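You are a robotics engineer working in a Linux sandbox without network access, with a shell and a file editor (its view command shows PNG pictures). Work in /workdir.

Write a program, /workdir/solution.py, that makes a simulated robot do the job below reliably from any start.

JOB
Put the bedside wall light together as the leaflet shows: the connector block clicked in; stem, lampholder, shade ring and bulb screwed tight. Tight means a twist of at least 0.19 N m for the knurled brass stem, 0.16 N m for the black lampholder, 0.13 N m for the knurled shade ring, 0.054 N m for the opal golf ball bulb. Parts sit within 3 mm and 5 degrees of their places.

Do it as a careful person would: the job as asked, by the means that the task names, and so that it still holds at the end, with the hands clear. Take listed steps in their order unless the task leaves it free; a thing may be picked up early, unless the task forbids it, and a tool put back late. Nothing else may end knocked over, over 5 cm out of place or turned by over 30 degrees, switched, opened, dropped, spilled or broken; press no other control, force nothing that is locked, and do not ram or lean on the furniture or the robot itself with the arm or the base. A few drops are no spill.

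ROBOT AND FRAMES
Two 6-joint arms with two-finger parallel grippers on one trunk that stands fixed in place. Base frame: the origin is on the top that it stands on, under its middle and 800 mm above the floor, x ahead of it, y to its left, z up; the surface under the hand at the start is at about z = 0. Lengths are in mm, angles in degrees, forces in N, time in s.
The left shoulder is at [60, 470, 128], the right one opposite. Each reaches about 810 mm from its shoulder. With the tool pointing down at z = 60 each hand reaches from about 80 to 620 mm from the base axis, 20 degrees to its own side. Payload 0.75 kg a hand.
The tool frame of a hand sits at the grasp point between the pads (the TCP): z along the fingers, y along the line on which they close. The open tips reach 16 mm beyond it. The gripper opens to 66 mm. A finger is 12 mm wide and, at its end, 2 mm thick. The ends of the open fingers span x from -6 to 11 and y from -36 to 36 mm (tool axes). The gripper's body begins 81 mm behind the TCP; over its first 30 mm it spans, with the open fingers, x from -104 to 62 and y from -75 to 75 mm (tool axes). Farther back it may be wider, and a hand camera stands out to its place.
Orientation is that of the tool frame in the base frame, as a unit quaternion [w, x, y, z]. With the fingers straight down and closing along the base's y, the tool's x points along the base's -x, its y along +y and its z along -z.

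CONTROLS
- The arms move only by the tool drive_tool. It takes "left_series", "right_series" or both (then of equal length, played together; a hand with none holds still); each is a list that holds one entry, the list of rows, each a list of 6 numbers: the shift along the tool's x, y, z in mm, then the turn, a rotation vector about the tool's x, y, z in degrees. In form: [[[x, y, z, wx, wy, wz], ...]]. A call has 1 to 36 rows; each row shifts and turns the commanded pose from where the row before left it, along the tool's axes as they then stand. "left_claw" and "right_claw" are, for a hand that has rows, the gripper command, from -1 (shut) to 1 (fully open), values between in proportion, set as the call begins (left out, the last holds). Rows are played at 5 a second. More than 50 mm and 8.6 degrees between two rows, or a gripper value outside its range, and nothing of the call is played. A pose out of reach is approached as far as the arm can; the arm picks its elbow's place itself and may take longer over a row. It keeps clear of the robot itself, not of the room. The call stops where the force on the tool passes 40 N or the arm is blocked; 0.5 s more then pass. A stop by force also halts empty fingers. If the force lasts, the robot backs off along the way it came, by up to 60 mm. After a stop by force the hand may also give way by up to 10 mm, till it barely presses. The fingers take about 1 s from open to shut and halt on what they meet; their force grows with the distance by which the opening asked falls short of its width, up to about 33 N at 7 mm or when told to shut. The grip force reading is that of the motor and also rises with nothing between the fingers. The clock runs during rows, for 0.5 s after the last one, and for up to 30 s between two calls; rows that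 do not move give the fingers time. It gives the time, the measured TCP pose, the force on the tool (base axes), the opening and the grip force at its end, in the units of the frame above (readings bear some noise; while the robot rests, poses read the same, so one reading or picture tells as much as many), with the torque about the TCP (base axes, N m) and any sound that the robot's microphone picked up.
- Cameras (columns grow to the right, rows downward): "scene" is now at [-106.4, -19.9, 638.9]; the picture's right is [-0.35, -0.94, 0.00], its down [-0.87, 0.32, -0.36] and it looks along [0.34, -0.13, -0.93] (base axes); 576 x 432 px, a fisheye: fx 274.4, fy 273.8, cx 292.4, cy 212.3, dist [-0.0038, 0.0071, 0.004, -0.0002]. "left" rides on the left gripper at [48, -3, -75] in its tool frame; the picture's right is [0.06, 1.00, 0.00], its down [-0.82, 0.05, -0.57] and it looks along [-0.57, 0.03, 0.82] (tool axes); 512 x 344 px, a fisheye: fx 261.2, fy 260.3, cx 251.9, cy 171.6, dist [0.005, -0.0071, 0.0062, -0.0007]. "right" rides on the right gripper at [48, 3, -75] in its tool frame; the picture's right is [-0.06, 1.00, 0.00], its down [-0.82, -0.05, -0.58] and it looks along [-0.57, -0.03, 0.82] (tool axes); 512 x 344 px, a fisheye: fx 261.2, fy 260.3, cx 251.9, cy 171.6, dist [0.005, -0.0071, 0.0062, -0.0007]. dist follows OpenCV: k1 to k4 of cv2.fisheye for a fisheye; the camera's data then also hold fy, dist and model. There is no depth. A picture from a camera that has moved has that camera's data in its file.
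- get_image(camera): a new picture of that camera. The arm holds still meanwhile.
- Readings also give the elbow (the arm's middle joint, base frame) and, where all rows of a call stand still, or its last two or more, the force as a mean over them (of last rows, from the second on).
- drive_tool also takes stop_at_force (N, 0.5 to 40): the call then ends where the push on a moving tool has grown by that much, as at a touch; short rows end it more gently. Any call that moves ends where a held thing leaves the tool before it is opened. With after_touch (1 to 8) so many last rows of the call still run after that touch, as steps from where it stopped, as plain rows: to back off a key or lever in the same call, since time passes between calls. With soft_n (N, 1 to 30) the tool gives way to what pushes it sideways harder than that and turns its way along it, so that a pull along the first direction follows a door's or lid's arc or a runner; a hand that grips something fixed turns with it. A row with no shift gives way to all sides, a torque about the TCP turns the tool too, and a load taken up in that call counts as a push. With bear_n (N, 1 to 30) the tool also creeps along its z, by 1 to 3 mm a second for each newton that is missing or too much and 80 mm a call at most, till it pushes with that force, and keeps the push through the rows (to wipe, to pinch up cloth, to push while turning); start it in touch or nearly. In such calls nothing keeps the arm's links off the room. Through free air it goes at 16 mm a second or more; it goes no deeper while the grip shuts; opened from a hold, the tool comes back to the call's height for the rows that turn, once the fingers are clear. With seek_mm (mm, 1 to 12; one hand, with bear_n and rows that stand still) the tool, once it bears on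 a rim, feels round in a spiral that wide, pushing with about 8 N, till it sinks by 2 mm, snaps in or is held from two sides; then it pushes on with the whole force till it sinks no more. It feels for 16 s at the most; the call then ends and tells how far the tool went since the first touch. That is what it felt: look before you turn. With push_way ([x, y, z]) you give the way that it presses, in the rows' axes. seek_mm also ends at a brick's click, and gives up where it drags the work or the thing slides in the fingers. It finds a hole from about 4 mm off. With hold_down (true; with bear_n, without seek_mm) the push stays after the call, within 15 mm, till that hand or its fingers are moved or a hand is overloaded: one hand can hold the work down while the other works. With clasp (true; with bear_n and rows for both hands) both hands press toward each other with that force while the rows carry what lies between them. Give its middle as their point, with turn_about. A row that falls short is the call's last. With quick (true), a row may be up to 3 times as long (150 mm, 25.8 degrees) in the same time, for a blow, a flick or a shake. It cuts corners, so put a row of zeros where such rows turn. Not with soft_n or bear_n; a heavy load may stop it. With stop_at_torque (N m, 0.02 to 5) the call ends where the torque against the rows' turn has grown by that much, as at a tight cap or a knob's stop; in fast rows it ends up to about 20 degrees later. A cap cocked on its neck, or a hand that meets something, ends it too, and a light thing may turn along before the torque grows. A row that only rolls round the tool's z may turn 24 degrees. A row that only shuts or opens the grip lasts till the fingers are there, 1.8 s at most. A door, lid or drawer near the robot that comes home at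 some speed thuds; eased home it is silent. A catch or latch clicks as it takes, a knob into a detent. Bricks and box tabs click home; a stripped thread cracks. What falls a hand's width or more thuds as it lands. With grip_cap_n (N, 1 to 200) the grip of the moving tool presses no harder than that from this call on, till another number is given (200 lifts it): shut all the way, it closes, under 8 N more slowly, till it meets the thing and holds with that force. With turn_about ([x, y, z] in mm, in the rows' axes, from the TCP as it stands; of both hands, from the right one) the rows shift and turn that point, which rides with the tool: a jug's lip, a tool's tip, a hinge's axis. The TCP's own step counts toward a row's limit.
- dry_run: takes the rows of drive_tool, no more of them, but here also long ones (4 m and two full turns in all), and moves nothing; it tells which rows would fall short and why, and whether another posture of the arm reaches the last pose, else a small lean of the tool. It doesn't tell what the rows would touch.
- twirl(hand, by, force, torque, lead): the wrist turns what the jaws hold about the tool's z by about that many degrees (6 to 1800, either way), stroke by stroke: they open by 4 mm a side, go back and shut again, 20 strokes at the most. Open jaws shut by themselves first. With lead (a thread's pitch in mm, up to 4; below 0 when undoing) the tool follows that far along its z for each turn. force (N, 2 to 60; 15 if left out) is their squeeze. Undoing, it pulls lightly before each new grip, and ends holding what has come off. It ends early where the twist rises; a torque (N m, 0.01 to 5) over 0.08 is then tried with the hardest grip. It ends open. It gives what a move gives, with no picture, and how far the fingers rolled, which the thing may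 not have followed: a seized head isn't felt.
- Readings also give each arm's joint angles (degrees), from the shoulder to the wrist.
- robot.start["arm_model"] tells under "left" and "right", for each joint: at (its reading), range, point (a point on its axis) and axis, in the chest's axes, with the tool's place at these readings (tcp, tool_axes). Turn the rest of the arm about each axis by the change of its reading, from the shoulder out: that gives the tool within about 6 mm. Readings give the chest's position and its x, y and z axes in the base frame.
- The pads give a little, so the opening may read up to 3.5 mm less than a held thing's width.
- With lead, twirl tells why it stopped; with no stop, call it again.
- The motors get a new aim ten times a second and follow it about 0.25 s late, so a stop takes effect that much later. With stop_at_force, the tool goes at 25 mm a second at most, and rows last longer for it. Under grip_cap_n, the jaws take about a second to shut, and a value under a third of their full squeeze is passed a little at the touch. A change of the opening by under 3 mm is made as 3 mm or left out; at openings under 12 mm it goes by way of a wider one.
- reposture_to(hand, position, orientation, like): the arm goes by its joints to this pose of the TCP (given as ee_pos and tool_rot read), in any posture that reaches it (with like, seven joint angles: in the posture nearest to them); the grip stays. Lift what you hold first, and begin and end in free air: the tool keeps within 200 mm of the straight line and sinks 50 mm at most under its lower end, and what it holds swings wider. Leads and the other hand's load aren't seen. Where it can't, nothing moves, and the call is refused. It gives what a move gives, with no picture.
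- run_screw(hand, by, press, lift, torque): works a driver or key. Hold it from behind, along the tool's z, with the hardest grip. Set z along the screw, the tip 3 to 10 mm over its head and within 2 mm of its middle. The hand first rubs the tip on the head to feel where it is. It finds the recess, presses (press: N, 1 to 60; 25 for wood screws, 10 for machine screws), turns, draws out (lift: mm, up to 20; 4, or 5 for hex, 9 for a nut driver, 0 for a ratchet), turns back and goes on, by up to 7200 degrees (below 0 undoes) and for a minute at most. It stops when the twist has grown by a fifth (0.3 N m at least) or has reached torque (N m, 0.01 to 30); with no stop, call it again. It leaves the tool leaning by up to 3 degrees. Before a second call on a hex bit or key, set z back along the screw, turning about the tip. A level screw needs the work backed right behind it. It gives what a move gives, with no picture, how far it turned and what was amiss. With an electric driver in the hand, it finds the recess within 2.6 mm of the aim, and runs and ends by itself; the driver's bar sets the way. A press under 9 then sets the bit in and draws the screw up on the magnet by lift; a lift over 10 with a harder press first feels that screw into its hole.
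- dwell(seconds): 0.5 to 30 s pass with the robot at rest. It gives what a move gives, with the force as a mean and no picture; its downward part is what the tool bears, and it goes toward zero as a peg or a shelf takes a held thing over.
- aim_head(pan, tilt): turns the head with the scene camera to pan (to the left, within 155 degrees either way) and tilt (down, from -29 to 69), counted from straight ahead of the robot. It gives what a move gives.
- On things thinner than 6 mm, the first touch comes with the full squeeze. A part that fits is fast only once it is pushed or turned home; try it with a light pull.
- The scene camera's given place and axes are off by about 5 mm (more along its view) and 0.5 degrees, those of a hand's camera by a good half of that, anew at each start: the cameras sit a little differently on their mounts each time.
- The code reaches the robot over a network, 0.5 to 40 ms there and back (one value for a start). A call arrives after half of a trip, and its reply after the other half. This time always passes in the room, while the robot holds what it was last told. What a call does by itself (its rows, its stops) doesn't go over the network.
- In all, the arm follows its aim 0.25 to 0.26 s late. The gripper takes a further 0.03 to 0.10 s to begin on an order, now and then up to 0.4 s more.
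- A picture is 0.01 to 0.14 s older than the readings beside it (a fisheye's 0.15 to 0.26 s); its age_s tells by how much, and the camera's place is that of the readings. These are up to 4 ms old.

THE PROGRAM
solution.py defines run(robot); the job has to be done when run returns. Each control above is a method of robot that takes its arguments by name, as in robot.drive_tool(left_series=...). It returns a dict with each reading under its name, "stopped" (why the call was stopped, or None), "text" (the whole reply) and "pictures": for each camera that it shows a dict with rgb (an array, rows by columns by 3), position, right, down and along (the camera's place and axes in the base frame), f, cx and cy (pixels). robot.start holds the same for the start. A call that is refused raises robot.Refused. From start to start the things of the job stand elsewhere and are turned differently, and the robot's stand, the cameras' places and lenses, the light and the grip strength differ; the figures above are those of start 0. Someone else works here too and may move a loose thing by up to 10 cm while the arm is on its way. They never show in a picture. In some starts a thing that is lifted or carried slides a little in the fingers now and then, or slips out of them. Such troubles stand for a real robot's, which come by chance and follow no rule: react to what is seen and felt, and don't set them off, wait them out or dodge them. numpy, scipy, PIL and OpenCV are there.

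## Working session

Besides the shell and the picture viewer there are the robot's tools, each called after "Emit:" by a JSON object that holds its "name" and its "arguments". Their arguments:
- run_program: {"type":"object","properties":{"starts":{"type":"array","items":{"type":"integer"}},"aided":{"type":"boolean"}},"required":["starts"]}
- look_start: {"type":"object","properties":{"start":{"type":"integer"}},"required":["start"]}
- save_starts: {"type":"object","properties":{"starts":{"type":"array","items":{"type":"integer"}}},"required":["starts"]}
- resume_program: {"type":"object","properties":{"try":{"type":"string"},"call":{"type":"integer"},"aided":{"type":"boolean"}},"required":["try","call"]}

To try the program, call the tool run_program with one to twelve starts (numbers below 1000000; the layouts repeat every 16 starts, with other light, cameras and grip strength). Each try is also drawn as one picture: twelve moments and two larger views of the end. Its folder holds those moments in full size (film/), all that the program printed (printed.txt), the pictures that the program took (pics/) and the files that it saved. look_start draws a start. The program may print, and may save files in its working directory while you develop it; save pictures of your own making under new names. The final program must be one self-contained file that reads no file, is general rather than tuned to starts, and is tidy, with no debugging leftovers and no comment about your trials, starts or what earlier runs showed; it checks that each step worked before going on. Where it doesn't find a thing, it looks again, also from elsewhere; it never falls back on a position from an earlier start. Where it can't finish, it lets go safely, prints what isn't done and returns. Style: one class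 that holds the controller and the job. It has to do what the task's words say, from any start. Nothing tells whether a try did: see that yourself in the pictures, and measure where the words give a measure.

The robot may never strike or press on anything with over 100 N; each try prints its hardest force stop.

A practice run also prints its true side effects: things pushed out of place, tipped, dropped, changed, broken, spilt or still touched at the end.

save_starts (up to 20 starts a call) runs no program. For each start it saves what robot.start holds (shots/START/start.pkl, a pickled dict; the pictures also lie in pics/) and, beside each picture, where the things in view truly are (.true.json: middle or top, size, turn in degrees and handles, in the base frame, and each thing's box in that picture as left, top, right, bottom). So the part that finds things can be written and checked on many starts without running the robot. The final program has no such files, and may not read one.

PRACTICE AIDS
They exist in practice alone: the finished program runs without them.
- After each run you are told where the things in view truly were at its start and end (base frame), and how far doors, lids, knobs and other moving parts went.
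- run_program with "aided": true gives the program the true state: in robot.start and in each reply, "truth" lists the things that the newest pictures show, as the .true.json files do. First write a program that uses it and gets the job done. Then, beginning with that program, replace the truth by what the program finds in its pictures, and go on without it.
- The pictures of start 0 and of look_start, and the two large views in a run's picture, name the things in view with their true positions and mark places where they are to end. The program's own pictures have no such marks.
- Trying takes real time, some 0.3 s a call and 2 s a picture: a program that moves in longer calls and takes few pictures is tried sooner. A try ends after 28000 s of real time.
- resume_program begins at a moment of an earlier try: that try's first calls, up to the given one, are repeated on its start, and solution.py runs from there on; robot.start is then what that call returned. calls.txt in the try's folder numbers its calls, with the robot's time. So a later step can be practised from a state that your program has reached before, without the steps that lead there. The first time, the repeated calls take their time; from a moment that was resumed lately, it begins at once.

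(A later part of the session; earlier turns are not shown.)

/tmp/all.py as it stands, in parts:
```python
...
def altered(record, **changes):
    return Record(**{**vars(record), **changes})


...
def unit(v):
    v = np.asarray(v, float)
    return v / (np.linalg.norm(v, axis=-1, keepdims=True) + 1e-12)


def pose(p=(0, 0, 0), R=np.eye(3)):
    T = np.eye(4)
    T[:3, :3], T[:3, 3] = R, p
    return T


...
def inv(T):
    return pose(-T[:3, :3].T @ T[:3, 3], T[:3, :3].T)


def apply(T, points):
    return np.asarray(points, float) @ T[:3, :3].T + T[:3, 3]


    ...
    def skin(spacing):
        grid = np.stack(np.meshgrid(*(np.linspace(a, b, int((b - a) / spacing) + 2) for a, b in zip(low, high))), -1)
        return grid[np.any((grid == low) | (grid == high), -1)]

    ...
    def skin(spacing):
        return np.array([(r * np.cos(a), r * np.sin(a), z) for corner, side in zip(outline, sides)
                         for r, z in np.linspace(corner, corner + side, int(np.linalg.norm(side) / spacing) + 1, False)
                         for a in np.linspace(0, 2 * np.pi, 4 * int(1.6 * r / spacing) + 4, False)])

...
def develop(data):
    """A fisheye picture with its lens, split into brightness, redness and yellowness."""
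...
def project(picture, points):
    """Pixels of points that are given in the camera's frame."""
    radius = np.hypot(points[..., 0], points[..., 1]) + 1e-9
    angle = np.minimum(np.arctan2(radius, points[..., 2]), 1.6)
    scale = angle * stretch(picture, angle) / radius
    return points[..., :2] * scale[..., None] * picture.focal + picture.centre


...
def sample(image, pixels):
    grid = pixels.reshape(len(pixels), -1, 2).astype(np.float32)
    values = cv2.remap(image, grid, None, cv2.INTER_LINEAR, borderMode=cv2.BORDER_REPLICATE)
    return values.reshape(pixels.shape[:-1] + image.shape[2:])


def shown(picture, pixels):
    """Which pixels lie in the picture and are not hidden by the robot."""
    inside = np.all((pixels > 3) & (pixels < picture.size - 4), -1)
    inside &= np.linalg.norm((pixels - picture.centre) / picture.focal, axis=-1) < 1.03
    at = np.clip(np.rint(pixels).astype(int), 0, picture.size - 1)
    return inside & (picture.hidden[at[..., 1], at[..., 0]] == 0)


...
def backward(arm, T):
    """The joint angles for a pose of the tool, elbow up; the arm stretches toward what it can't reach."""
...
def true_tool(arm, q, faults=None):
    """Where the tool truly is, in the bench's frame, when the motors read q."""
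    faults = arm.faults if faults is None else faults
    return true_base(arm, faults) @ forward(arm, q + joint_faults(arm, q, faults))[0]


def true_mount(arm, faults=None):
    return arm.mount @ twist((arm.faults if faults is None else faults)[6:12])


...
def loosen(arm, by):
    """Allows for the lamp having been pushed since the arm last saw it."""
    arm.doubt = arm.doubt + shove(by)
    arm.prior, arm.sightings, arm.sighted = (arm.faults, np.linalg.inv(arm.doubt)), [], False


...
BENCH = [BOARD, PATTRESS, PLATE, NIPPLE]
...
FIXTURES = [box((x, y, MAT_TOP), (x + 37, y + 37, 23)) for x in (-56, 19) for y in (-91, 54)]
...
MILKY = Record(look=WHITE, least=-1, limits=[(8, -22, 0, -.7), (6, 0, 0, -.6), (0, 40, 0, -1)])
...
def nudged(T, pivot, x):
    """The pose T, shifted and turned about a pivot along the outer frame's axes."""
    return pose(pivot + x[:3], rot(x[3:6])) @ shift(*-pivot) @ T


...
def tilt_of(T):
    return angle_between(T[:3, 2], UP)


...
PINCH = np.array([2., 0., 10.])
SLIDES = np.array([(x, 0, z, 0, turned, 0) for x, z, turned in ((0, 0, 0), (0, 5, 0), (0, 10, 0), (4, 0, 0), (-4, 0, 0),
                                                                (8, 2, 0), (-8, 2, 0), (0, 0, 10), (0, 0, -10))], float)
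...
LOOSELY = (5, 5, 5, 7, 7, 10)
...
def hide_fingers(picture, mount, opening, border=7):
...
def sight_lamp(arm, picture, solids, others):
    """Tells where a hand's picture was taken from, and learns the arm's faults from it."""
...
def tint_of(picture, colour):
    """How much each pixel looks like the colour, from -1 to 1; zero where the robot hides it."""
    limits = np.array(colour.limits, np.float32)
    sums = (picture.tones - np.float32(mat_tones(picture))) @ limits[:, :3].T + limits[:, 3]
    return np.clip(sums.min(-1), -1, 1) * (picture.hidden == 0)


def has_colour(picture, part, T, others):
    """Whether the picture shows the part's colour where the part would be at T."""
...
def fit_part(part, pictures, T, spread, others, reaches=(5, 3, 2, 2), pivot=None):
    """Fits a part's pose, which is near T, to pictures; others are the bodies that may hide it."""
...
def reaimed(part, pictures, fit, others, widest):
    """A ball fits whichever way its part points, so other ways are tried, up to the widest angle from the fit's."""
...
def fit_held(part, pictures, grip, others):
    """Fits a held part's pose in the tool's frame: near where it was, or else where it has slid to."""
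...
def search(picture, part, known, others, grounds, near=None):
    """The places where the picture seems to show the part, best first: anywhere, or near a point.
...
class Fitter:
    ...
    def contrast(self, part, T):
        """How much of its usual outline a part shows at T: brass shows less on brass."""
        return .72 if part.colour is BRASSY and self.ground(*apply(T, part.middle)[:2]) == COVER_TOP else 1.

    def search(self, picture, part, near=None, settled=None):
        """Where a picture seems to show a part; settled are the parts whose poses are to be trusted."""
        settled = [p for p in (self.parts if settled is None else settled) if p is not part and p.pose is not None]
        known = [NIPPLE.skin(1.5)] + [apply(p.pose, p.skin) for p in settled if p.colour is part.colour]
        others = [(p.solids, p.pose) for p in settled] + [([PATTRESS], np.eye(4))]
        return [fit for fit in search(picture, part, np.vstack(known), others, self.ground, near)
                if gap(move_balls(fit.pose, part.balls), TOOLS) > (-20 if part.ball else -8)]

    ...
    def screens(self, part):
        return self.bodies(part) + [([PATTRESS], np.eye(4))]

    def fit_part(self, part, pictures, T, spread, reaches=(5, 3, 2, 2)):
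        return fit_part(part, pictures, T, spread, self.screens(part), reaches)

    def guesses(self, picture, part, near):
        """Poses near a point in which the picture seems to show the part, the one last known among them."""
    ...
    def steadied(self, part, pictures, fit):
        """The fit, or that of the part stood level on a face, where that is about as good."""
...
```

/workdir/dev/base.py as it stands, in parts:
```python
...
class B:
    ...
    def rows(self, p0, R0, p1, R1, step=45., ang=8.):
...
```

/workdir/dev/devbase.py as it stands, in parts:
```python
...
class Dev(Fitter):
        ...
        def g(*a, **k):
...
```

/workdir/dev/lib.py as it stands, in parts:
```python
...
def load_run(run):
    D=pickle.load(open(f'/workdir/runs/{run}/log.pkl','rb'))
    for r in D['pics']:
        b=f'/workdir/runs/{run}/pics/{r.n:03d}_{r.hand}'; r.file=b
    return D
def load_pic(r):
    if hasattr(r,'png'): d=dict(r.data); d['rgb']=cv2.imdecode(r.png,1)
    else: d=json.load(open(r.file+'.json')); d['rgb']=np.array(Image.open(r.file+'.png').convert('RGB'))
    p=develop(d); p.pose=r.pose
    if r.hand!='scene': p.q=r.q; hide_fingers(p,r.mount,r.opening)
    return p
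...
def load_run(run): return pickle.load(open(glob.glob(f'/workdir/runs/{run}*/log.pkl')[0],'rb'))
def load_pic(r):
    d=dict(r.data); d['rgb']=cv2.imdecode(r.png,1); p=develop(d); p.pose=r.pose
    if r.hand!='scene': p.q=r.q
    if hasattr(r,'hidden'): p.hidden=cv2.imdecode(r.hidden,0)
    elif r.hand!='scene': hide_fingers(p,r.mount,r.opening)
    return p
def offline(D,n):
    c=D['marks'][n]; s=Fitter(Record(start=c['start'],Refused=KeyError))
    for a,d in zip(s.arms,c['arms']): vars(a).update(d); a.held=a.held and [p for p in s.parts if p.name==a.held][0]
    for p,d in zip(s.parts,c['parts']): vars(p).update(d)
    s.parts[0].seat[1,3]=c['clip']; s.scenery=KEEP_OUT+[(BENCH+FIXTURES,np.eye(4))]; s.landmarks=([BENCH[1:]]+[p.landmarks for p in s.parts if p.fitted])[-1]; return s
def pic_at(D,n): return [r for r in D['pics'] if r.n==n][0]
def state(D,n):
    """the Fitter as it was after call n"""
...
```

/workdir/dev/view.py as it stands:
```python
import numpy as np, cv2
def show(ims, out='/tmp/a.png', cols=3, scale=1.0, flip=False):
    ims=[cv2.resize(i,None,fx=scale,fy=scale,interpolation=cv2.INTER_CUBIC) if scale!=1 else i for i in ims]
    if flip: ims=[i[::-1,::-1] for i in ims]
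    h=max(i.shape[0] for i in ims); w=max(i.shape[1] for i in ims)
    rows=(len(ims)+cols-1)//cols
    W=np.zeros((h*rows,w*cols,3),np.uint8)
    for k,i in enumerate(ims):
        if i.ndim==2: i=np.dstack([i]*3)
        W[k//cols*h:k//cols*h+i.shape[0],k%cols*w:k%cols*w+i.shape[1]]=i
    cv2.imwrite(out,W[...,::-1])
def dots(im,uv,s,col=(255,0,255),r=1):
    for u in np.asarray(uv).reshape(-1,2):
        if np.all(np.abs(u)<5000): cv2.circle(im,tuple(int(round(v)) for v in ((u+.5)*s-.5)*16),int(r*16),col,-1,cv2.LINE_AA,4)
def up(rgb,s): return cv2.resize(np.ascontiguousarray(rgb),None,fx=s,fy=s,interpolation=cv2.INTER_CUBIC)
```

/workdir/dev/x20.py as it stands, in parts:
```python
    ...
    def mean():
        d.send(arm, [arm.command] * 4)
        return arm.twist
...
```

```bash
cd /workdir && cat > /tmp/a3.py <<'E'
exec(open('/workdir/dev/lib.py').read())
# replay of the unaided try: the arm's faults come from the logged try of the same start
D=load_run('044'); s=offline(D,95); arm=s.arms[0]; part=s.block
from PIL import Image
grip=None
for n in (97,104,106,112,118,125,135,140,150,156,162,167,173,180,185):
    b=f'/workdir/runs/043_start58/pics/{n:03d}_left'; d=json.load(open(b+'.json')); d['rgb']=np.array(Image.open(b+'.png').convert('RGB'))
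    p=develop(d); p.q=backward(arm,p.given@inv(arm.mount)); hide_fingers(p,true_mount(arm),66 if n==97 else 16.8)
    tool=true_tool(arm,p.q)
    if grip is None: grip=pic_at(D,86).grip
    held=[] if n==97 else [(part.solids,tool@grip)]
    k=len(arm.sightings); sight_lamp(arm,p,BENCH[1:],held+[(FIXTURES,np.eye(4))]); tool=true_tool(arm,p.q)
    if n==97: continue
    q=altered(p,pose=inv(tool)@p.pose)
    f=fit_held(part,[q],grip,[]); grip=f.pose
    free=max((fit_part(part,[q],nudged(grip,PINCH,x),(4,1,4,3,8,2),[],(7,5,3,2,2)) for x in SLIDES),key=lambda f:f.support)
    print(n,'sight',len(arm.sightings)>k,'tool',tool[:3,3],'grip',grip[:3,3],'t%.1f'%tilt_of(grip),'%.2f'%f.share,'foot',(tool@grip)[:3,3],'| free',free.pose[:3,3],'t%.1f %.2f'%(tilt_of(free.pose),free.share))
    loosen(arm,1.5)
E
python3 /tmp/a3.py; sed -n 84,180p runs/043_start58/calls.txt | tr '\n' ';'
```

```text
104 sight False tool [-88.13 120.04  59.69] grip [ 2.11 -0.53 18.38] t179.4 0.92 foot [-90.31 119.9   41.3 ] | free [ 2.19 -0.64 18.19] t179.5 0.93
106 sight True tool [ 2.53 33.72 71.83] grip [ 3.1  -0.59 18.44] t179.5 0.72 foot [ 2.01 36.78 53.39] | free [ 2.23 -0.61 20.69] t179.4 0.90
112 sight True tool [ 1.31 30.62 61.33] grip [ 3.08 -0.62 18.46] t179.3 0.72 foot [ 0.7  33.89 42.9 ] | free [ 2.37 -0.62 20.61] t179.2 0.87
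118 sight True tool [ 2.6  32.67 61.19] grip [ 3.1  -0.61 18.49] t179.0 0.71 foot [ 2.   35.88 42.71] | free [ 2.22 -0.59 21.11] t179.2 0.89
125 sight True tool [-1.76 30.84 59.52] grip [ 3.09 -0.63 18.51] t179.0 0.71 foot [-2.4  34.09 41.04] | free [ 2.4  -0.62 20.79] t179.0 0.89
135 sight True tool [ 0.59 30.03 61.36] grip [ 3.06 -0.65 18.53] t178.9 0.73 foot [-0.02 33.24 42.85] | free [ 2.38 -0.64 20.71] t179.4 0.87
140 sight True tool [ 0.48 32.3  60.63] grip [ 2.88 -0.67 18.56] t178.8 0.73 foot [-0.19 35.42 42.11] | free [ 2.19 -0.6  20.78] t179.3 0.88
150 sight True tool [-0.39 28.91 63.64] grip [ 2.88 -0.68 18.59] t178.9 0.76 foot [-1.07 32.06 45.1 ] | free [ 2.36 -0.63 20.29] t179.5 0.89
156 sight True tool [ 2.09 30.9  60.07] grip [ 2.9  -0.69 18.61] t178.9 0.73 foot [ 1.48 33.85 41.47] | free [ 2.24 -0.62 20.73] t179.3 0.88
162 sight True tool [-0.8  32.6  60.77] grip [ 2.88 -0.71 18.64] t178.8 0.74 foot [-1.44 35.57 42.14] | free [ 2.3  -0.67 20.63] t179.4 0.88
167 sight True tool [-1.71 30.79 60.85] grip [ 2.92 -0.71 18.66] t179.0 0.73 foot [-2.42 33.86 42.22] | free [ 2.4  -0.62 20.62] t179.0 0.88
173 sight True tool [ 2.49 29.75 62.43] grip [ 2.89 -0.71 18.69] t179.0 0.77 foot [ 1.88 32.66 43.74] | free [ 2.34 -0.62 20.47] t179.3 0.90
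180 sight True tool [ 1.21 33.53 60.48] grip [ 2.84 -0.71 18.71] t179.4 0.77 foot [ 0.53 36.45 41.78] | free [ 2.4  -0.67 20.17] t179.2 0.88
185 sight True tool [-1.08 31.94 62.81] grip [ 2.91 -0.72 18.74] t179.3 0.78 foot [-1.78 34.85 44.07] | free [ 2.35 -0.63 20.41] t179.5 0.87
84 197.3 s get_image;85 199.0 s drive_tool;86 200.9 s drive_tool;87 202.7 s drive_tool;88 204.2 s drive_tool;89 204.3 s get_image;90 206.2 s drive_tool;91 207.1 s drive_tool;92 208.1 s drive_tool;93 210.0 s drive_tool;94 211.6 s drive_tool;95 211.6 s get_image;96 213.2 s drive_tool;97 214.1 s drive_tool;98 215.1 s drive_tool;99 217.0 s drive_tool;100 218.3 s drive_tool;101 218.4 s get_image;102 219.9 s drive_tool;103 220.9 s drive_tool;104 221.8 s drive_tool;105 222.8 s drive_tool;106 223.7 s drive_tool;107 225.8 s drive_tool;108 227.6 s drive_tool;109 229.3 s drive_tool;110 229.3 s get_image;111 230.8 s drive_tool;112 231.7 s drive_tool;113 233.4 s drive_tool;114 234.8 s drive_tool;115 234.8 s get_image;116 236.3 s drive_tool;117 237.3 s drive_tool;118 238.2 s drive_tool;119 239.2 s drive_tool;120 240.1 s drive_tool;121 241.8 s drive_tool;122 243.6 s drive_tool;123 245.1 s drive_tool;124 245.2 s get_image;125 246.9 s drive_tool;126 247.9 s drive_tool;127 249.8 s drive_tool;128 251.4 s drive_tool;129 251.4 s get_image;130 252.9 s drive_tool;131 253.8 s drive_tool;132 254.8 s drive_tool;133 256.7 s drive_tool;134 258.3 s drive_tool;135 258.3 s get_image;136 259.7 s drive_tool;137 260.6 s drive_tool;138 262.6 s drive_tool;139 264.1 s drive_tool;140 264.2 s get_image;141 265.7 s drive_tool;142 266.6 s drive_tool;143 268.6 s drive_tool;144 270.1 s drive_tool;145 270.1 s get_image;146 271.6 s drive_tool;147 272.5 s drive_tool;148 273.5 s drive_tool;149 274.4 s drive_tool;150 276.3 s drive_tool;151 277.9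 s drive_tool;152 277.9 s get_image;153 279.3 s drive_tool;154 281.3 s drive_tool;155 282.8 s drive_tool;156 282.8 s get_image;157 284.6 s drive_tool;158 286.6 s drive_tool;159 288.3 s drive_tool;160 290.1 s drive_tool;161 291.6 s drive_tool;162 293.1 s drive_tool;163 294.7 s drive_tool;164 295.6 s drive_tool;165 297.1 s drive_tool;166 299.3 s drive_tool;167 301.0 s drive_tool;168 303.8 s drive_tool;169 303.9 s get_image;170 309.3 s drive_tool;171 309.3 s get_image;172 315.0 s drive_tool;173 315.1 s get_image;174 321.4 s drive_tool;175 321.4 s get_image;176 327.3 s drive_tool;177 327.3 s get_image;178 332.6 s drive_tool;179 332.6 s get_image;180 334.2 s drive_tool;
```

```bash
cd /workdir && cat > /tmp/a4.py <<'E'
exec(open('/workdir/dev/lib.py').read())
import re,collections
def gained(r,g):
    d=dict(r.data); d['rgb']=np.clip(cv2.imdecode(r.png,1).astype(float)*g,0,250).astype(np.uint8); p=develop(d); p.pose=r.pose; p.hidden=cv2.imdecode(r.hidden,0); return p
G=float(sys.argv[1]); out=collections.defaultdict(list)
for d in sorted(glob.glob('/workdir/runs/039_*')+glob.glob('/workdir/runs/041_*')):
    run=d.split('/')[-1]
    try: D=load_run(run)
    except Exception: continue
    done=set()
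    for l in open(d+'/log.txt'):
        m=re.match(r'\s*(\d+)\s+\d+\s+< locate True ([a-z ]+):',l)
        if not m or m[2] in done: continue
        done.add(m[2]); n=int(m[1]); s=state(D,n); part=[p for p in s.parts if p.name==m[2]][0]
        rs=[r for r in D['pics'] if r.n<=n and r.hand!='scene'][-2:]; ref=[r for r in D['pics'] if r.n>n][0].poses[part.name]
        part.pose=rs[0].poses[part.name] if rs[0].poses[part.name] is not None else ref
        near=apply(part.pose,part.middle); pics=[]; res='blank'
        for r in rs:
            p=gained(r,G); g=s.guesses(p,part,near)
            if not g: res='blank'; break
            pics.append(p); near=apply(g[0],part.middle)
            fit=max((s.fit_part(part,pics,T,LOOSELY) for T in g),key=lambda f:f.merit)
            if part.ball and len(pics)>1: fit=reaimed(part,pics,fit,s.screens(part),60)
            fit=s.steadied(part,pics,fit)
            col=any(has_colour(q,part,fit.pose,s.screens(part)) for q in pics); ok=fit.share>.55*s.contrast(part,fit.pose)
            if col and ok: part.pose=fit.pose
            res='ok' if col and ok else 'colour' if ok else 'share'
        tm=None
        if res!='blank':
            tm=[]
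            for q in pics:
                px=project(q,apply(inv(q.pose)@fit.pose,part.skin[::3])); px=px[shown(q,px)]; tm.append(sample(tint_of(q,part.colour),px).mean() if len(px) else -9)
            out[part.name].append((res,fit.share,max(tm),np.linalg.norm(apply(fit.pose,part.middle)-apply(ref,part.middle))))
        else: out[part.name].append((res,np.nan,np.nan,np.nan))
for k,v in out.items():
    A=np.array([x[1:] for x in v]); print(G,k,dict(collections.Counter(x[0] for x in v)),'share min/med',np.nanmin(A[:,0]).round(2),np.nanmedian(A[:,0]).round(2),'tint',np.sort(A[:,1])[:4],np.nanmedian(A[:,1]).round(2),'err',np.sort(A[~np.isnan(A[:,2]),2])[-3:])
E
(timeout 560 python3 /tmp/a4.py 1.65 > /tmp/a4_hi.txt 2>&1 &) ; timeout 560 python3 /tmp/a4.py 0.55 > /tmp/a4_lo.txt 2>&1; sleep 10; cat /tmp/a4_hi.txt /tmp/a4_lo.txt
```

```text
1.65 connector block {'ok': 16, 'colour': 3} share min/med 0.8 0.89 tint [-0.48 -0.06 -0.04  0.03] 0.1 err [0.55 1.23 2.15]
1.65 brass cover {'ok': 19} share min/med 0.71 0.91 tint [0.64 0.79 0.81 0.83] 0.94 err [0.58 0.58 0.62]
1.65 stem {'ok': 19} share min/med 0.63 0.75 tint [0.71 0.76 0.76 0.79] 0.9 err [0.27 0.73 2.26]
1.65 cup {'ok': 19} share min/med 0.68 0.76 tint [0.9  0.9  0.91 0.91] 0.94 err [0.09 0.11 0.11]
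1.65 lampholder {'ok': 19} share min/med 0.57 0.82 tint [0.87 0.88 0.91 0.92] 0.95 err [0.03 0.04 0.04]
1.65 shade {'ok': 19} share min/med 0.88 0.92 tint [-1.   -0.96 -0.95 -0.68] -0.2 err [0.35 0.37 0.37]
1.65 shade ring {'ok': 19} share min/med 0.74 0.81 tint [0.8  0.8  0.8  0.84] 0.89 err [0.02 0.02 0.03]
1.65 bulb {'ok': 19} share min/med 0.82 0.85 tint [-0.99 -0.8  -0.6  -0.59] -0.23 err [0.78 0.89 1.09]
0.55 connector block {'ok': 19} share min/med 0.85 0.9 tint [0.18 0.19 0.21 0.32] 0.49 err [0.05 0.09 0.63]
0.55 brass cover {'ok': 19} share min/med 0.73 0.93 tint [0.76 0.79 0.81 0.81] 0.92 err [0.05 0.07 0.09]
0.55 stem {'ok': 19} share min/med 0.61 0.74 tint [0.65 0.78 0.8  0.8 ] 0.86 err [0.23 0.23 0.33]
0.55 cup {'ok': 19} share min/med 0.72 0.77 tint [0.86 0.86 0.87 0.88] 0.91 err [0.03 0.03 0.04]
0.55 lampholder {'ok': 19} share min/med 0.56 0.82 tint [0.86 0.87 0.91 0.92] 0.96 err [0.05 0.06 0.16]
0.55 shade {'ok': 19} share min/med 0.95 0.98 tint [0.45 0.8  0.8  0.84] 0.88 err [0.   0.01 0.01]
0.55 shade ring {'ok': 19} share min/med 0.73 0.81 tint [0.74 0.74 0.75 0.77] 0.83 err [0.01 0.02 0.02]
0.55 bulb {'ok': 19} share min/med 0.82 0.85 tint [-0.28 -0.16 -0.13 -0.13] 0.05 err [0.04 0.05 0.05]
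```

```bash
cd /workdir && cat > /tmp/a5.py <<'E'
exec(open('/workdir/dev/lib.py').read())
def gained(r,g):
    d=dict(r.data); d['rgb']=np.clip(cv2.imdecode(r.png,1).astype(float)*g,0,250).astype(np.uint8); p=develop(d); p.pose=r.pose; p.hidden=cv2.imdecode(r.hidden,0); return p
G=float(sys.argv[1]); rng=np.random.default_rng(1); rows=[]; t0=time.time(); tried=0
for d in sorted(glob.glob('/workdir/runs/039_*')+glob.glob('/workdir/runs/041_*')):
    run=d.split('/')[-1]
    try: D=load_run(run)
    except Exception: continue
    s=offline(D,min(D['marks'])); part=s.block
    P=[r for r in D['pics'] if r.hand!='scene' and not r.held and r.n>20]
    for i in rng.choice(len(P)-1,14,replace=False):
        r=P[i]; p=gained(r,G)
        for q in s.parts: q.pose=r.poses[q.name]
        true=part.pose; part.pose=None
        ray=p.pose[:3,:3]@unit((0,-.35,1)); 
        if ray[2]>-.3: continue
        near=p.pose[:3,3]+ray*(20-p.pose[2,3])/ray[2]; tried+=1
        for T in [f.pose for f in s.search(p,part,near)[:3] if f.score>.3]:
            fit=s.fit_part(part,[p],T,LOOSELY)
            if true is not None and np.linalg.norm(apply(fit.pose,part.middle)-apply(true,part.middle))<20: continue
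            px=project(p,apply(inv(p.pose)@fit.pose,part.skin[::3])); px=px[shown(p,px)]
            if len(px) and fit.share>.45 and fit.support>12: rows.append((fit.share,fit.count,sample(tint_of(p,part.colour),px).mean(),*fit.pose[:3,3],int(run.split('start')[1]),r.n))
    if time.time()-t0>480: break
print(G,'pictures',tried)
for x in sorted(rows,key=lambda x:-x[0]): print(np.round(x,2))
E
(timeout 570 python3 /tmp/a5.py 1.65 > /tmp/a5_hi.txt 2>&1 &) ; timeout 570 python3 /tmp/a5.py 1 > /tmp/a5_lo.txt 2>&1; sleep 5; head -30 /tmp/a5_hi.txt /tmp/a5_lo.txt
```

```text
==> /tmp/a5_hi.txt <==
1.65 pictures 265
[  1.    15.    -1.   -67.75 257.49  21.05 114.   116.  ]
[  0.96  15.    -1.   -98.54  17.44  11.86 125.   136.  ]
[   0.96   16.     -1.   -111.4   122.75   12.19  115.    130.  ]
[   0.93   19.     -1.   -119.09  124.71   11.49  115.    137.  ]
[  0.93  22.    -0.38 -36.71  63.28  13.29 121.   442.  ]
[   0.92   14.     -1.   -108.68  125.35    9.69  113.    131.  ]
[  0.92  90.    -0.56 -72.75  25.8   15.49 117.    42.  ]
[  0.92  16.    -0.32 -32.91  31.96  12.33 120.    27.  ]
[  0.9   16.    -0.12 -33.25 -65.23  11.49 115.   425.  ]
[  0.89  33.    -1.   -89.47  87.98  14.44 121.   113.  ]
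[  0.88  23.    -1.    13.32  62.44  42.17 123.   517.  ]
[  0.86  26.    -0.37 -48.56  61.03  17.72 120.   495.  ]
[  0.86  23.    -0.3  -36.89  64.24  12.53 123.   517.  ]
[  0.82  16.    -0.31 -32.59 -63.88  12.85 118.   491.  ]
[  0.78  18.    -1.   -67.1  196.02  12.1  113.   108.  ]
[  0.73  18.    -1.    26.38  -5.86  45.07 117.   356.  ]
[  0.71  32.    -1.   -89.04 121.65  21.55 107.   106.  ]
[  0.71  19.    -1.   -64.85 196.59  10.76 113.   112.  ]
[   0.7    30.     -1.   -119.24  121.31   13.03  115.    134.  ]
[  0.68  51.    -0.29 -30.14 -15.46  42.83 106.    29.  ]
[  0.67  53.    -1.    76.77  18.24  45.05 125.    27.  ]
[   0.67   37.     -1.   -113.11   61.17   14.49  110.    101.  ]
[  0.67  25.    -1.   -95.24  36.2   12.35 120.   107.  ]
[  0.67  24.    -1.   -85.78 -22.53   9.45 125.   154.  ]
[  0.59  54.    -0.28 -31.28 -14.53  48.62 112.    33.  ]
[  0.57  34.    -1.    71.63 135.71  18.95 112.   318.  ]
[  0.56  54.    -0.41 -32.43 -29.69  53.16 123.    25.  ]
[  0.54  54.    -0.5  -34.93 -83.81  35.95 106.   141.  ]
[  0.53  54.    -0.01 -37.48  30.46  50.67 114.    27.  ]

==> /tmp/a5_lo.txt <==
1.0 pictures 265
[  0.95  90.     0.27 -73.2   25.88  13.67 117.    42.  ]
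[   0.94   16.     -0.98 -111.55  122.79   11.94  115.    130.  ]
[  0.94  33.    -1.   -89.45  87.88  15.05 121.   113.  ]
[   0.93   19.     -0.98 -119.05  124.89   11.67  115.    137.  ]
[  0.92  33.    -1.   -74.66 257.1   12.31 114.   116.  ]
[  0.87  14.    -1.   -77.72  95.07  11.36 121.   119.  ]
[  0.86  18.    -0.41 -34.32 -69.05  26.03 113.   281.  ]
[  0.86  23.    -0.38 -36.89  64.31  12.58 123.   517.  ]
[  0.86  16.    -0.18 -33.28 -63.86  11.48 115.   425.  ]
[  0.82  24.    -1.    15.05  -0.96  40.68 109.   316.  ]
[  0.79  18.    -1.   -95.31  36.1   11.08 120.   107.  ]
[  0.79  16.    -1.   -65.36 197.7   11.8  113.   112.  ]
[  0.78  18.    -1.   -67.13 196.09  12.21 113.   108.  ]
[   0.73   29.     -1.   -100.15  115.6    26.99  107.    106.  ]
[   0.7    29.     -1.   -119.26  121.38   13.03  115.    134.  ]
[   0.69   37.     -1.   -113.21   61.13   14.51  110.    101.  ]
[  0.68  38.    -0.08 -35.85  31.72  31.52 125.    27.  ]
[  0.67  37.    -0.3  -35.39  31.71  30.29 107.    27.  ]
[  0.66  23.    -1.   -85.79 -22.65   9.41 125.   154.  ]
[  0.64  54.    -0.17 -30.43  -3.11  51.98 112.    33.  ]
[  0.6   42.     0.34 -35.16 -53.62  36.24 119.    23.  ]
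[  0.55  54.    -0.34 -33.11  21.69  48.69 123.    25.  ]
[  0.54  23.    -1.   111.82  31.08  23.18 121.   216.  ]
[  0.53  54.    -0.11 -37.48  30.04  50.63 114.    27.  ]
[  0.48  54.     0.06 -40.27  23.75  52.03 125.    27.  ]
[  0.48  50.    -0.52 -38.3  -38.    48.18 121.    27.  ]
[  0.48  54.     0.   -36.35 -14.39  45.9  114.    27.  ]
[  0.47  26.    -1.    76.54 140.3   19.3  112.   318.  ]
[  0.47  54.     0.06 -41.16 -40.55  47.25 116.    31.  ]
```

```bash
cd /workdir && cat > /tmp/a6.py <<'E'
exec(open('/workdir/dev/lib.py').read())
import re
# looks for each part in the two pictures in which another part was located
rows=[]; t0=time.time(); tried=0
for d in sorted(glob.glob('/workdir/runs/039_*')+glob.glob('/workdir/runs/041_*'))[int(sys.argv[1])::2]:
    run=d.split('/')[-1]
    try: D=load_run(run)
    except Exception: continue
    done=set()
    for l in open(d+'/log.txt'):
        m=re.match(r'\s*(\d+)\s+\d+\s+< locate True ([a-z ]+):',l)
        if not m or m[2] in done: continue
        done.add(m[2]); n=int(m[1]); s=state(D,n); real=[p for p in s.parts if p.name==m[2]][0]
        rs=[r for r in D['pics'] if r.n<=n and r.hand!='scene'][-2:]; P=[load_pic(r) for r in rs]
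        if real.pose is None: continue
        near=apply(real.pose,real.middle); keep=real.pose; real.pose=None
        for part in s.parts:
            if part is real or part.colour is MILKY or (part.radius>50)!=(real.radius>50): continue
            true=part.pose; part.pose=None; tried+=1
            for T in s.guesses(P[1],part,near):
                fit=s.fit_part(part,P,T,LOOSELY)
                if true is not None and np.linalg.norm(apply(fit.pose,part.middle)-apply(true,part.middle))<20: continue
                if fit.share>.55: rows.append((round(fit.share,2),fit.count,part.name,'on',real.name,run,n))
            part.pose=true
    if time.time()-t0>450: break
print('tried',tried)
for x in sorted(rows,key=lambda x:-x[0])[:14]: print(x)
E
(timeout 570 python3 /tmp/a6.py 0 > /tmp/a6_0.txt 2>&1 &) ; timeout 570 python3 /tmp/a6.py 1 > /tmp/a6_1.txt 2>&1; sleep 20; cat /tmp/a6_0.txt /tmp/a6_1.txt
```

```text
tried 260
(np.float64(0.75), 67, 'shade ring', 'on', 'connector block', '041_start119', 39)
(np.float64(0.6), 115, 'brass cover', 'on', 'shade', '041_start123', 376)
(np.float64(0.55), 103, 'brass cover', 'on', 'shade', '039_start108', 385)
tried 234
(np.float64(0.57), 108, 'connector block', 'on', 'stem', '039_start109', 102)
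(np.float64(0.57), 131, 'connector block', 'on', 'stem', '041_start118', 116)
```

```bash
cd /workdir && cat dev/slides.py; cat > /tmp/a7.py <<'E'
import re,glob,numpy as np
# changes of the measured grip of over 1.5 mm, with the error against the truth before and after
num=lambda t:np.array([float(x) for x in t.split()])
for f in sorted(glob.glob('/workdir/runs/0[34]*/log.txt')):
    last=None; pushed=False; foot=None
    for l in open(f):
        if '> pick' in l: last=None; pushed=False
        if '- lower' in l: pushed=True
        m=re.search(r'measure_held fit\(([\d.]+) of (\d+) x\[([^\]]*)\].*?\) ([a-z ]+): mine .*ERR(\S*) \[([^\]]*)\].*grip <\[([^\]]*)\]',l)
        if m:
            g,e,x=num(m[7]),num(m[6]),num(m[3])
            if m[4]!='shade':
                if last is not None and np.linalg.norm(g-last)>1.5: print(f.split('/')[3],l.split()[0],m[4],'share',m[1],'grip change',(g-last).round(1),'err',e,m[5],'pushed' if pushed else '')
                elif last is None and abs(e[2])>1.6: print(f.split('/')[3],l.split()[0],m[4],'FIRST share',m[1],'x',x[:3],'grip',g,'err',e,m[5])
            last=g
E
python3 /tmp/a7.py | cut -c1-150 | head -90
```

```text
import re,glob,sys,numpy as np
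np.set_printoptions(precision=1,suppress=True)
for f in sorted(glob.glob('/workdir/runs/0[23]*/log.txt')):
    if not sys.argv[1]<=f.split('/')[-2]: continue
    last=None
    for l in open(f):
        if '> pick' in l: last=None
        m=re.search(r'^\s*(\d+).*measure_held +fit\(([\d.]+) of (\d+).*?\) ([a-z ]+): mine \[(.*?)\] t([\d.]+) ERR(\S*) \[(.*?)\] t(\d+).*grip <\[(.*?)\] t([\d.]+)',l)
        if not m: continue
        g=np.array(m[10].split(),float); e=np.array(m[8].split(),float)
        if last is not None and m[4] not in('shade','bulb'):
            d=g-last[0]
            if np.linalg.norm(d)>1.6 or np.linalg.norm(e)>3.2:
                print(f.split('/')[-2],m[1],'%-10s'%m[4][:10],'share',m[2],m[3],'dgrip',d,'err before',last[1],'after',e,m[7],'t',m[6],m[9],'z',m[5].split()[-1])
        last=(g,e)
030_start24 335 lampholder share 0.77 grip change [-0.6  0.9  1.7] err [-2.7  0.6 -0.3]  
030_start32 125 stem share 0.62 grip change [ 2.7  0.5 -1.4] err [-1.3  1.4 -0.2]  
030_start32 149 stem share 0.66 grip change [-1.   0.6  2.6] err [-1.5 -0.6 -2.5]  
030_start32 274 lampholder share 0.78 grip change [ 2.5  0.6 -1.5] err [-1.  -0.1  0.1]  
030_start32 441 shade ring share 0.58 grip change [1.5 0.6 0. ] err [-2.4  1.2 -0.5]  
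030_start32 537 bulb share 0.74 grip change [-1.4 -1.5 -1.4] err [-0.5 -0.1 -0.2]  
030_start41 151 stem share 0.66 grip change [-1.1 -0.5  2. ] err [-1.5  1.7 -1.5]  
030_start42 115 stem share 0.69 grip change [ 3.9  0.4 -2.7] err [0.7 4.7 2.9]  
030_start42 141 stem share 0.75 grip change [ 1.2 -0.6 -1.9] err [0.8 1.2 1.6]  
030_start42 273 lampholder share 0.91 grip change [ 0.8  0.5 -1.7] err [-0.3  1.1  0.6]  
030_start43 101 brass cover share 0.83 grip change [ 1.3 -0.2  3.1] err [-0.2  0.9  1.3]  
030_start43 155 stem FIRST share 0.79 x [-1.7  0.1  1.5] grip [-0.7 -0.2 36.1] err [-0.5 -1.6 -1.8] 
030_start43 278 lampholder share 0.80 grip change [-1.9  0.6  1.7] err [ 0.1  0.3 -3.2]  
030_start43 553 bulb share 0.82 grip change [1.8 0.5 3.6] err [-0.5  1.   0.1]  
030_start44 119 stem FIRST share 0.80 x [ 0.8  0.7 -1.4] grip [-14.8   0.5  23.9] err [-0.6 -0.3  2. ] 
030_start44 151 stem share 0.80 grip change [ 0.4 -0.6 -1.4] err [0.8 1.3 1.1]  
030_start44 313 lampholder share 0.68 grip change [1.8 0.5 4.3] err [-1.2  1.1 -1.6]  
030_start45 117 stem share 0.56 grip change [ 4.   0.8 -4.7] err [-3.6  0.8 -1.1]  
030_start45 489 bulb share 0.60 grip change [ 1.4 -0.2 -0.5] err [-0.6  0.6  0.5]  
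030_start46 120 stem share 0.71 grip change [ 1.8 -0.7 -0.1] err [-1.4 -0.5  0.6]  
030_start46 145 stem share 0.67 grip change [-2.4 -0.2  2.2] err [-0.9  3.2 -1.6]  
030_start46 258 lampholder FIRST share 0.92 x [-0.7 -0.5  2.5] grip [-27.5  -0.   29.8] err [-0.1  1.9 -2.4] 
030_start46 261 lampholder share 0.81 grip change [-1.6  1.  -1.3] err [-0.   0.4 -0.7]  
030_start46 513 bulb share 0.70 grip change [ 2.1 -0.1  0.4] err [-0.3 -0.1 -0.1]  
030_start46 516 bulb share 0.72 grip change [1.7 2.4 0.4] err [-0.5 -0.8 -0.3]  
```

```bash
cd /workdir && sed -i 's/0\[23\]\*/0[234]*/' dev/slides.py dev/sunk.py && python3 dev/slides.py 035 | cut -c1-170 | tail -50; echo; python3 dev/slides.py 030 | grep connector | cut -c1-170; cat dev/sunk.py; grep -h -A4 "insert left connector\|insert right connector" runs/0[34]*/log.txt | grep -c . ; grep -h "< insert.*h-\?90" runs/03[5-9]*/log.txt runs/04*/log.txt | grep "32.1\]" | sed -E 's/.*foot \[ *([^]]*)\].*/\1/' | awk '{printf "%s ", $3}'
```

```text
040_start114 213 stem       share 0.59 41 dgrip [-0.2 -0.1  0. ] err before [1.2 2.  4.3] after [0.9 2.2 3.7]  t 0.9 1 z 98.7
040_start114 218 stem       share 0.51 41 dgrip [ 0.4 -0.1  0. ] err before [0.9 2.2 3.7] after [1.  1.8 4.1]  t 0.0 2 z 97.1
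040_start114 227 stem       share 0.56 41 dgrip [-0.1  0.   0. ] err before [1.  1.8 4.1] after [1.2 1.7 4.3]  t 1.8 0 z 94.3
040_start114 236 stem       share 0.58 41 dgrip [-0.6  0.   0. ] err before [1.2 1.7 4.3] after [1.2 2.3 3.3]  t 0.8 1 z 98.3
040_start114 243 stem       share 0.58 41 dgrip [0.1 0.1 0. ] err before [1.2 2.3 3.3] after [0.2 1.6 4.5]  t 0.3 1 z 101.5
040_start114 252 stem       share 0.66 41 dgrip [ 0.1 -0.2  0. ] err before [0.2 1.6 4.5] after [1.7 2.5 4.3]  t 0.7 2 z 98.3
040_start114 261 stem       share 0.57 41 dgrip [0.1 0.  0. ] err before [1.7 2.5 4.3] after [1.  2.1 3.3]  t 1.1 1 z 96.3
040_start114 270 stem       share 0.63 41 dgrip [-0.7 -0.1  0. ] err before [1.  2.1 3.3] after [1.4 1.8 3.3]  t 0.9 1 z 99.3
040_start114 279 stem       share 0.62 41 dgrip [0.9 0.1 0. ] err before [1.4 1.8 3.3] after [0.4 1.7 4. ]  t 0.2 2 z 97.0
040_start114 289 stem       share 0.71 52 dgrip [ 3.1 -0.6  1.5] err before [0.4 1.7 4. ] after [-0.  -0.6  1.5]  t 6.0 7 z 72.5
041_start118 264 lampholder share 0.98 38 dgrip [-7.5  0.6 -0.8] err before [ 1.1  1.6 -0.2] after [-0.6  1.4 -4.2]  t 7.7 0 z 59.8
041_start119 118 stem       share 0.85 65 dgrip [6.6 0.1 7. ] err before [ 2.3 -0.1 -0.2] after [ 2.2 -1.4 -0.9]  t 16.9 1 z 70.1
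041_start119 262 lampholder share 0.87 86 dgrip [ 1.1  0.2 -1.9] err before [-0.8  0.8 -0.7] after [ 0.5  1.4 -0.1]  t 0.6 1 z 68.9
041_start120 318 lampholder share 0.66 52 dgrip [4.3 0.5 9.8] err before [-1.8 -0.5 -0.2] after [-1.1  0.9 -3.1]  t 10.7 2 z 139.9
041_start121 127 stem       share 0.45 50 dgrip [-1.7 -0.1 -0.4] err before [0.5 2.2 0.9] after [-0.6  0.9  1.7]  t 1.2 1 z 68.7
041_start121 268 lampholder share 0.59 42 dgrip [-2.2 -0.5 -5.1] err before [-2.8  2.7 -0.3] after [-0.8 -1.   1.9]  t 7.8 1 z 68.9
041_start122 327 lampholder share 0.73 43 dgrip [0.7 1.4 0.5] err before [-1.   0.7 -0.4] after [-0.6  0.5 -0.2]  t 0.7 0 z 150.8
041_start124 129 brass cove share 0.77 69 dgrip [ 0.2 -0.2  0. ] err before [-0.2  5.3  1.2] after [-0.1  5.1  0.8]  t 0.1 0 z 92.8
041_start124 131 brass cove share 0.78 69 dgrip [-0.4  0.4  0. ] err before [-0.1  5.1  0.8] after [0.2 4.6 0.6]  t 0.4 0 z 64.6
041_start124 135 brass cove share 0.85 69 dgrip [ 0.2 -0.1  0.1] err before [0.2 4.6 0.6] after [-0.1  4.5  0.5]  t 0.3 0 z 60.5
041_start124 139 brass cove share 0.77 69 dgrip [-1.7 -0.1 -0.3] err before [-0.1  4.5  0.5] after [-0.1  5.7  0.3]  t 2.9 3 z 59.3
041_start124 144 brass cove share 0.87 69 dgrip [ 0.9 -0.2 -1.8] err before [-0.1  5.7  0.3] after [-0.   4.9  2. ]  t 2.0 2 z 62.0
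041_start124 152 brass cove share 0.83 68 dgrip [-2.1  0.2 -0.5] err before [-0.   4.9  2. ] after [0.2 5.6 0.3]  t 6.1 7 z 58.3
041_start124 157 brass cove share 0.82 67 dgrip [-1.3  0.1 -0.9] err before [0.2 5.6 0.3] after [0.  5.2 0.7]  t 7.1 7 z 58.7
041_start124 162 brass cove share 0.77 67 dgrip [-0.6  0.1 -0.3] err before [0.  5.2 0.7] after [ 0.5  6.1 -0.1]  t 1.7 1 z 57.9
041_start124 167 brass cove share 0.82 67 dgrip [-0.1 -0.2 -0.1] err before [ 0.5  6.1 -0.1] after [ 0.9  5.9 -0.4]  t 0.3 0 z 61.6
041_start124 171 brass cove share 0.69 67 dgrip [ 0.1  0.  -0.2] err before [ 0.9  5.9 -0.4] after [ 0.3  5.5 -0.1]  t 0.8 0 z 60.9
041_start124 178 brass cove share 0.77 67 dgrip [0.2 0.2 0. ] err before [ 0.3  5.5 -0.1] after [0.  5.9 0.9]  t 0.5 1 z 58.9
041_start124 183 brass cove share 0.84 66 dgrip [ 0.3 -0.2  0. ] err before [0.  5.9 0.9] after [0.9 5.  0.9]  t 0.2 0 z 60.9
041_start124 188 brass cove share 0.81 66 dgrip [-0.4  0.1 -0.4] err before [0.9 5.  0.9] after [1.3 5.4 0.2]  t 2.9 3 z 61.2
041_start124 192 brass cove share 0.83 66 dgrip [0.4 0.  0. ] err before [1.3 5.4 0.2] after [0.2 5.5 0.8]  t 0.2 0 z 58.8
041_start124 197 brass cove share 0.79 67 dgrip [-0.6  0.2 -0.2] err before [0.2 5.5 0.8] after [0.  5.9 0.2]  t 1.3 1 z 59.2
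041_start124 204 brass cove share 0.84 67 dgrip [-0.4 -0.2 -0.2] err before [0.  5.9 0.2] after [0.4 6.6 1.2]  t 25.4 26 z 95.2
041_start124 227 brass cove share 0.69 69 dgrip [0.2 0.  0.1] err before [ 0.3 -9.9  1.4] after [  0.4 -10.1   1.2]  t 0.4 0 z 96.2
041_start124 229 brass cove share 0.80 69 dgrip [-0.1  0.4  0.1] err before [  0.4 -10.1   1.2] after [-0.2 -9.4  0.9]  t 0.3 0 z 62.9
041_start124 235 brass cove share 0.65 69 dgrip [ 0.6 -0.1  0.1] err before [-0.2 -9.4  0.9] after [ -0.3 -10.4   1.1]  t 0.8 1 z 61.1
041_start124 239 brass cove share 0.83 70 dgrip [-0.3 -0.3  0.1] err before [ -0.3 -10.4   1.1] after [-0.2 -9.7  1.1]  t 0.5 1 z 60.1
041_start124 247 brass cove share 0.86 70 dgrip [0.  0.  0.1] err before [-0.2 -9.7  1.1] after [ -0.1 -10.2   0.5]  t 0.7 1 z 59.5
041_start124 253 brass cove share 0.86 70 dgrip [-0.4  0.   0. ] err before [ -0.1 -10.2   0.5] after [-0.3 -9.9  0.6]  t 0.5 1 z 59.6
041_start124 261 brass cove share 0.83 69 dgrip [-0.1  0.  -0.1] err before [-0.3 -9.9  0.6] after [-0.8 -8.6  0.5]  t 0.3 0 z 58.5
041_start124 266 brass cove share 0.81 69 dgrip [0.7 0.1 0.2] err before [-0.8 -8.6  0.5] after [-0.1 -8.3  0.4]  t 0.6 1 z 58.4
041_start124 271 brass cove share 0.82 68 dgrip [-0.5 -0.1 -0.1] err before [-0.1 -8.3  0.4] after [-0.  -8.5  0.3]  t 0.2 1 z 60.3
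041_start124 277 brass cove share 0.78 68 dgrip [ 0.   0.1 -0.1] err before [-0.  -8.5  0.3] after [-0.1 -7.7  0.2]  t 0.8 1 z 60.2
041_start124 281 brass cove share 0.73 68 dgrip [0.5 0.  0. ] err before [-0.1 -7.7  0.2] after [-0.5 -8.7  0.3]  t 0.8 1 z 58.3
041_start124 285 brass cove share 0.85 68 dgrip [0.2 0.  0. ] err before [-0.5 -8.7  0.3] after [ 0.4 -8.8  0.1]  t 0.1 0 z 62.1
041_start124 292 brass cove share 0.88 68 dgrip [ 0.   0.  -0.1] err before [ 0.4 -8.8  0.1] after [-0.3 -8.3  0.7]  t 0.4 0 z 60.7
041_start124 299 brass cove share 0.83 68 dgrip [-0.1  0.2  0. ] err before [-0.3 -8.3  0.7] after [-0.4 -8.5  0.1]  t 0.4 1 z 60.1
041_start124 303 brass cove share 0.80 68 dgrip [ 0.6 -0.1  0.1] err before [-0.4 -8.5  0.1] after [-1.  -8.6  0.6]  t 0.3 1 z 58.6
041_start124 307 brass cove share 0.87 68 dgrip [-0.5  0.  -0.1] err before [-1.  -8.6  0.6] after [ 0.1 -8.4  0.5]  t 4.0 4 z 79.5
041_start125 146 stem       share 0.77 59 dgrip [2.6 0.  1.1] err before [-0.7 -0.3 -0.3] after [0.5 0.1 1.4]  t 0.3 0 z 66.4

037_start96 53 connector  share 0.88 56 dgrip [0.9 0.1 3.3] err before [-1.2 -0.1  0.5] after [0.1 0.2 1.3]  t 0.7 1 z 56.3
037_start99 52 connector  share 0.85 51 dgrip [0.5 0.8 1.4] err before [-2.1 -0.4  1.5] after [0.1 0.3 2. ]  t 0.4 1 z 59.0
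import re,glob,sys,collections,numpy as np
out=collections.defaultdict(list)
for f in sorted(glob.glob('/workdir/runs/0[234]*/log.txt')):
    if not sys.argv[1]<=f.split('/')[-2]: continue
    cur=None
    for l in open(f):
        m=re.search(r'measure_held.*?\) ([a-z ]+): mine.*?ERR\S* \[(.*?)\]',l)
        if m: ez=float(m[2].split()[2])
        m=re.search(r'> insert \w+ ([a-z ]+) <',l)
        if m: cur=m[1]; zs=[]
        if cur:
            m=re.search(r'- lower <\[(.*?)\]',l)
            if m: zs.append(float(m[1].split()[2]))
            if '< insert' in l or 'XX' in l: out[cur].append((f.split('/')[-2],zs,ez)); cur=None
E={'stem':67.5,'lampholder':111,'shade ring':149.2,'bulb':149}
for k in E:
    print(k,'(sunk est / true)')
    print(' '.join('%s'%('|'.join('%.1f'%(E[k]-z) for z in zs)+'/%.1f'%(E[k]-zs[-1]+ez)) for r,zs,ez in out[k] if zs))
287
34.5 33.6 33.3 35.3 34.0 33.8 34.4 33.7 33.0 34.4 33.2 33.9 33.5 34.1 34.1 33.4 35.0 34.2 34.0 34.0 35.4 35.2 34.8 33.8 32.6 33.9 33.6 34.3 32.8 33.4 
```

```bash
cd /workdir && cat > /tmp/a8.py <<'E'
import re,glob
for f in sorted(glob.glob('/workdir/runs/0[34]*/log.txt')):
    cur=False
    for l in open(f):
        if re.search(r'> insert \w+ connector',l): cur=True; zs=[]
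        elif cur:
            m=re.search(r'- lower <\[(.*?)\]',l)
            if m: zs.append(tuple(float(x) for x in m[1].split()))
            if '< insert' in l or 'XX' in l:
                cur=False
                if len(zs)!=1 or zs[0][2]>35: print(f.split('/')[3],zs)
E
python3 /tmp/a8.py; grep -l "insert .* connector" runs/0[34]*/log.txt | wc -l; grep -h "press False" runs/0[34]*/log.txt | wc -l
```

```text
030_start24 [(-0.2, 32.1, 37.6), (-0.4, 33.9, 34.4)]
030_start32 [(1.1, 32.8, 36.2), (-0.5, 33.6, 35.2)]
031_start39 [(1.0, 35.2, 36.6), (0.3, 34.2, 34.0)]
037_start100 [(-0.5, 35.2, 36.7), (1.1, 33.8, 34.5)]
037_start103 [(-0.0, 34.6, 35.3)]
039_start113 [(-0.4, 33.4, 36.6), (0.1, 34.5, 35.0)]
041_start117 [(-0.7, 34.6, 35.4)]
041_start118 [(0.4, 35.4, 36.1), (0.5, 35.5, 36.1), (-0.1, 33.7, 35.2)]
48
0
```

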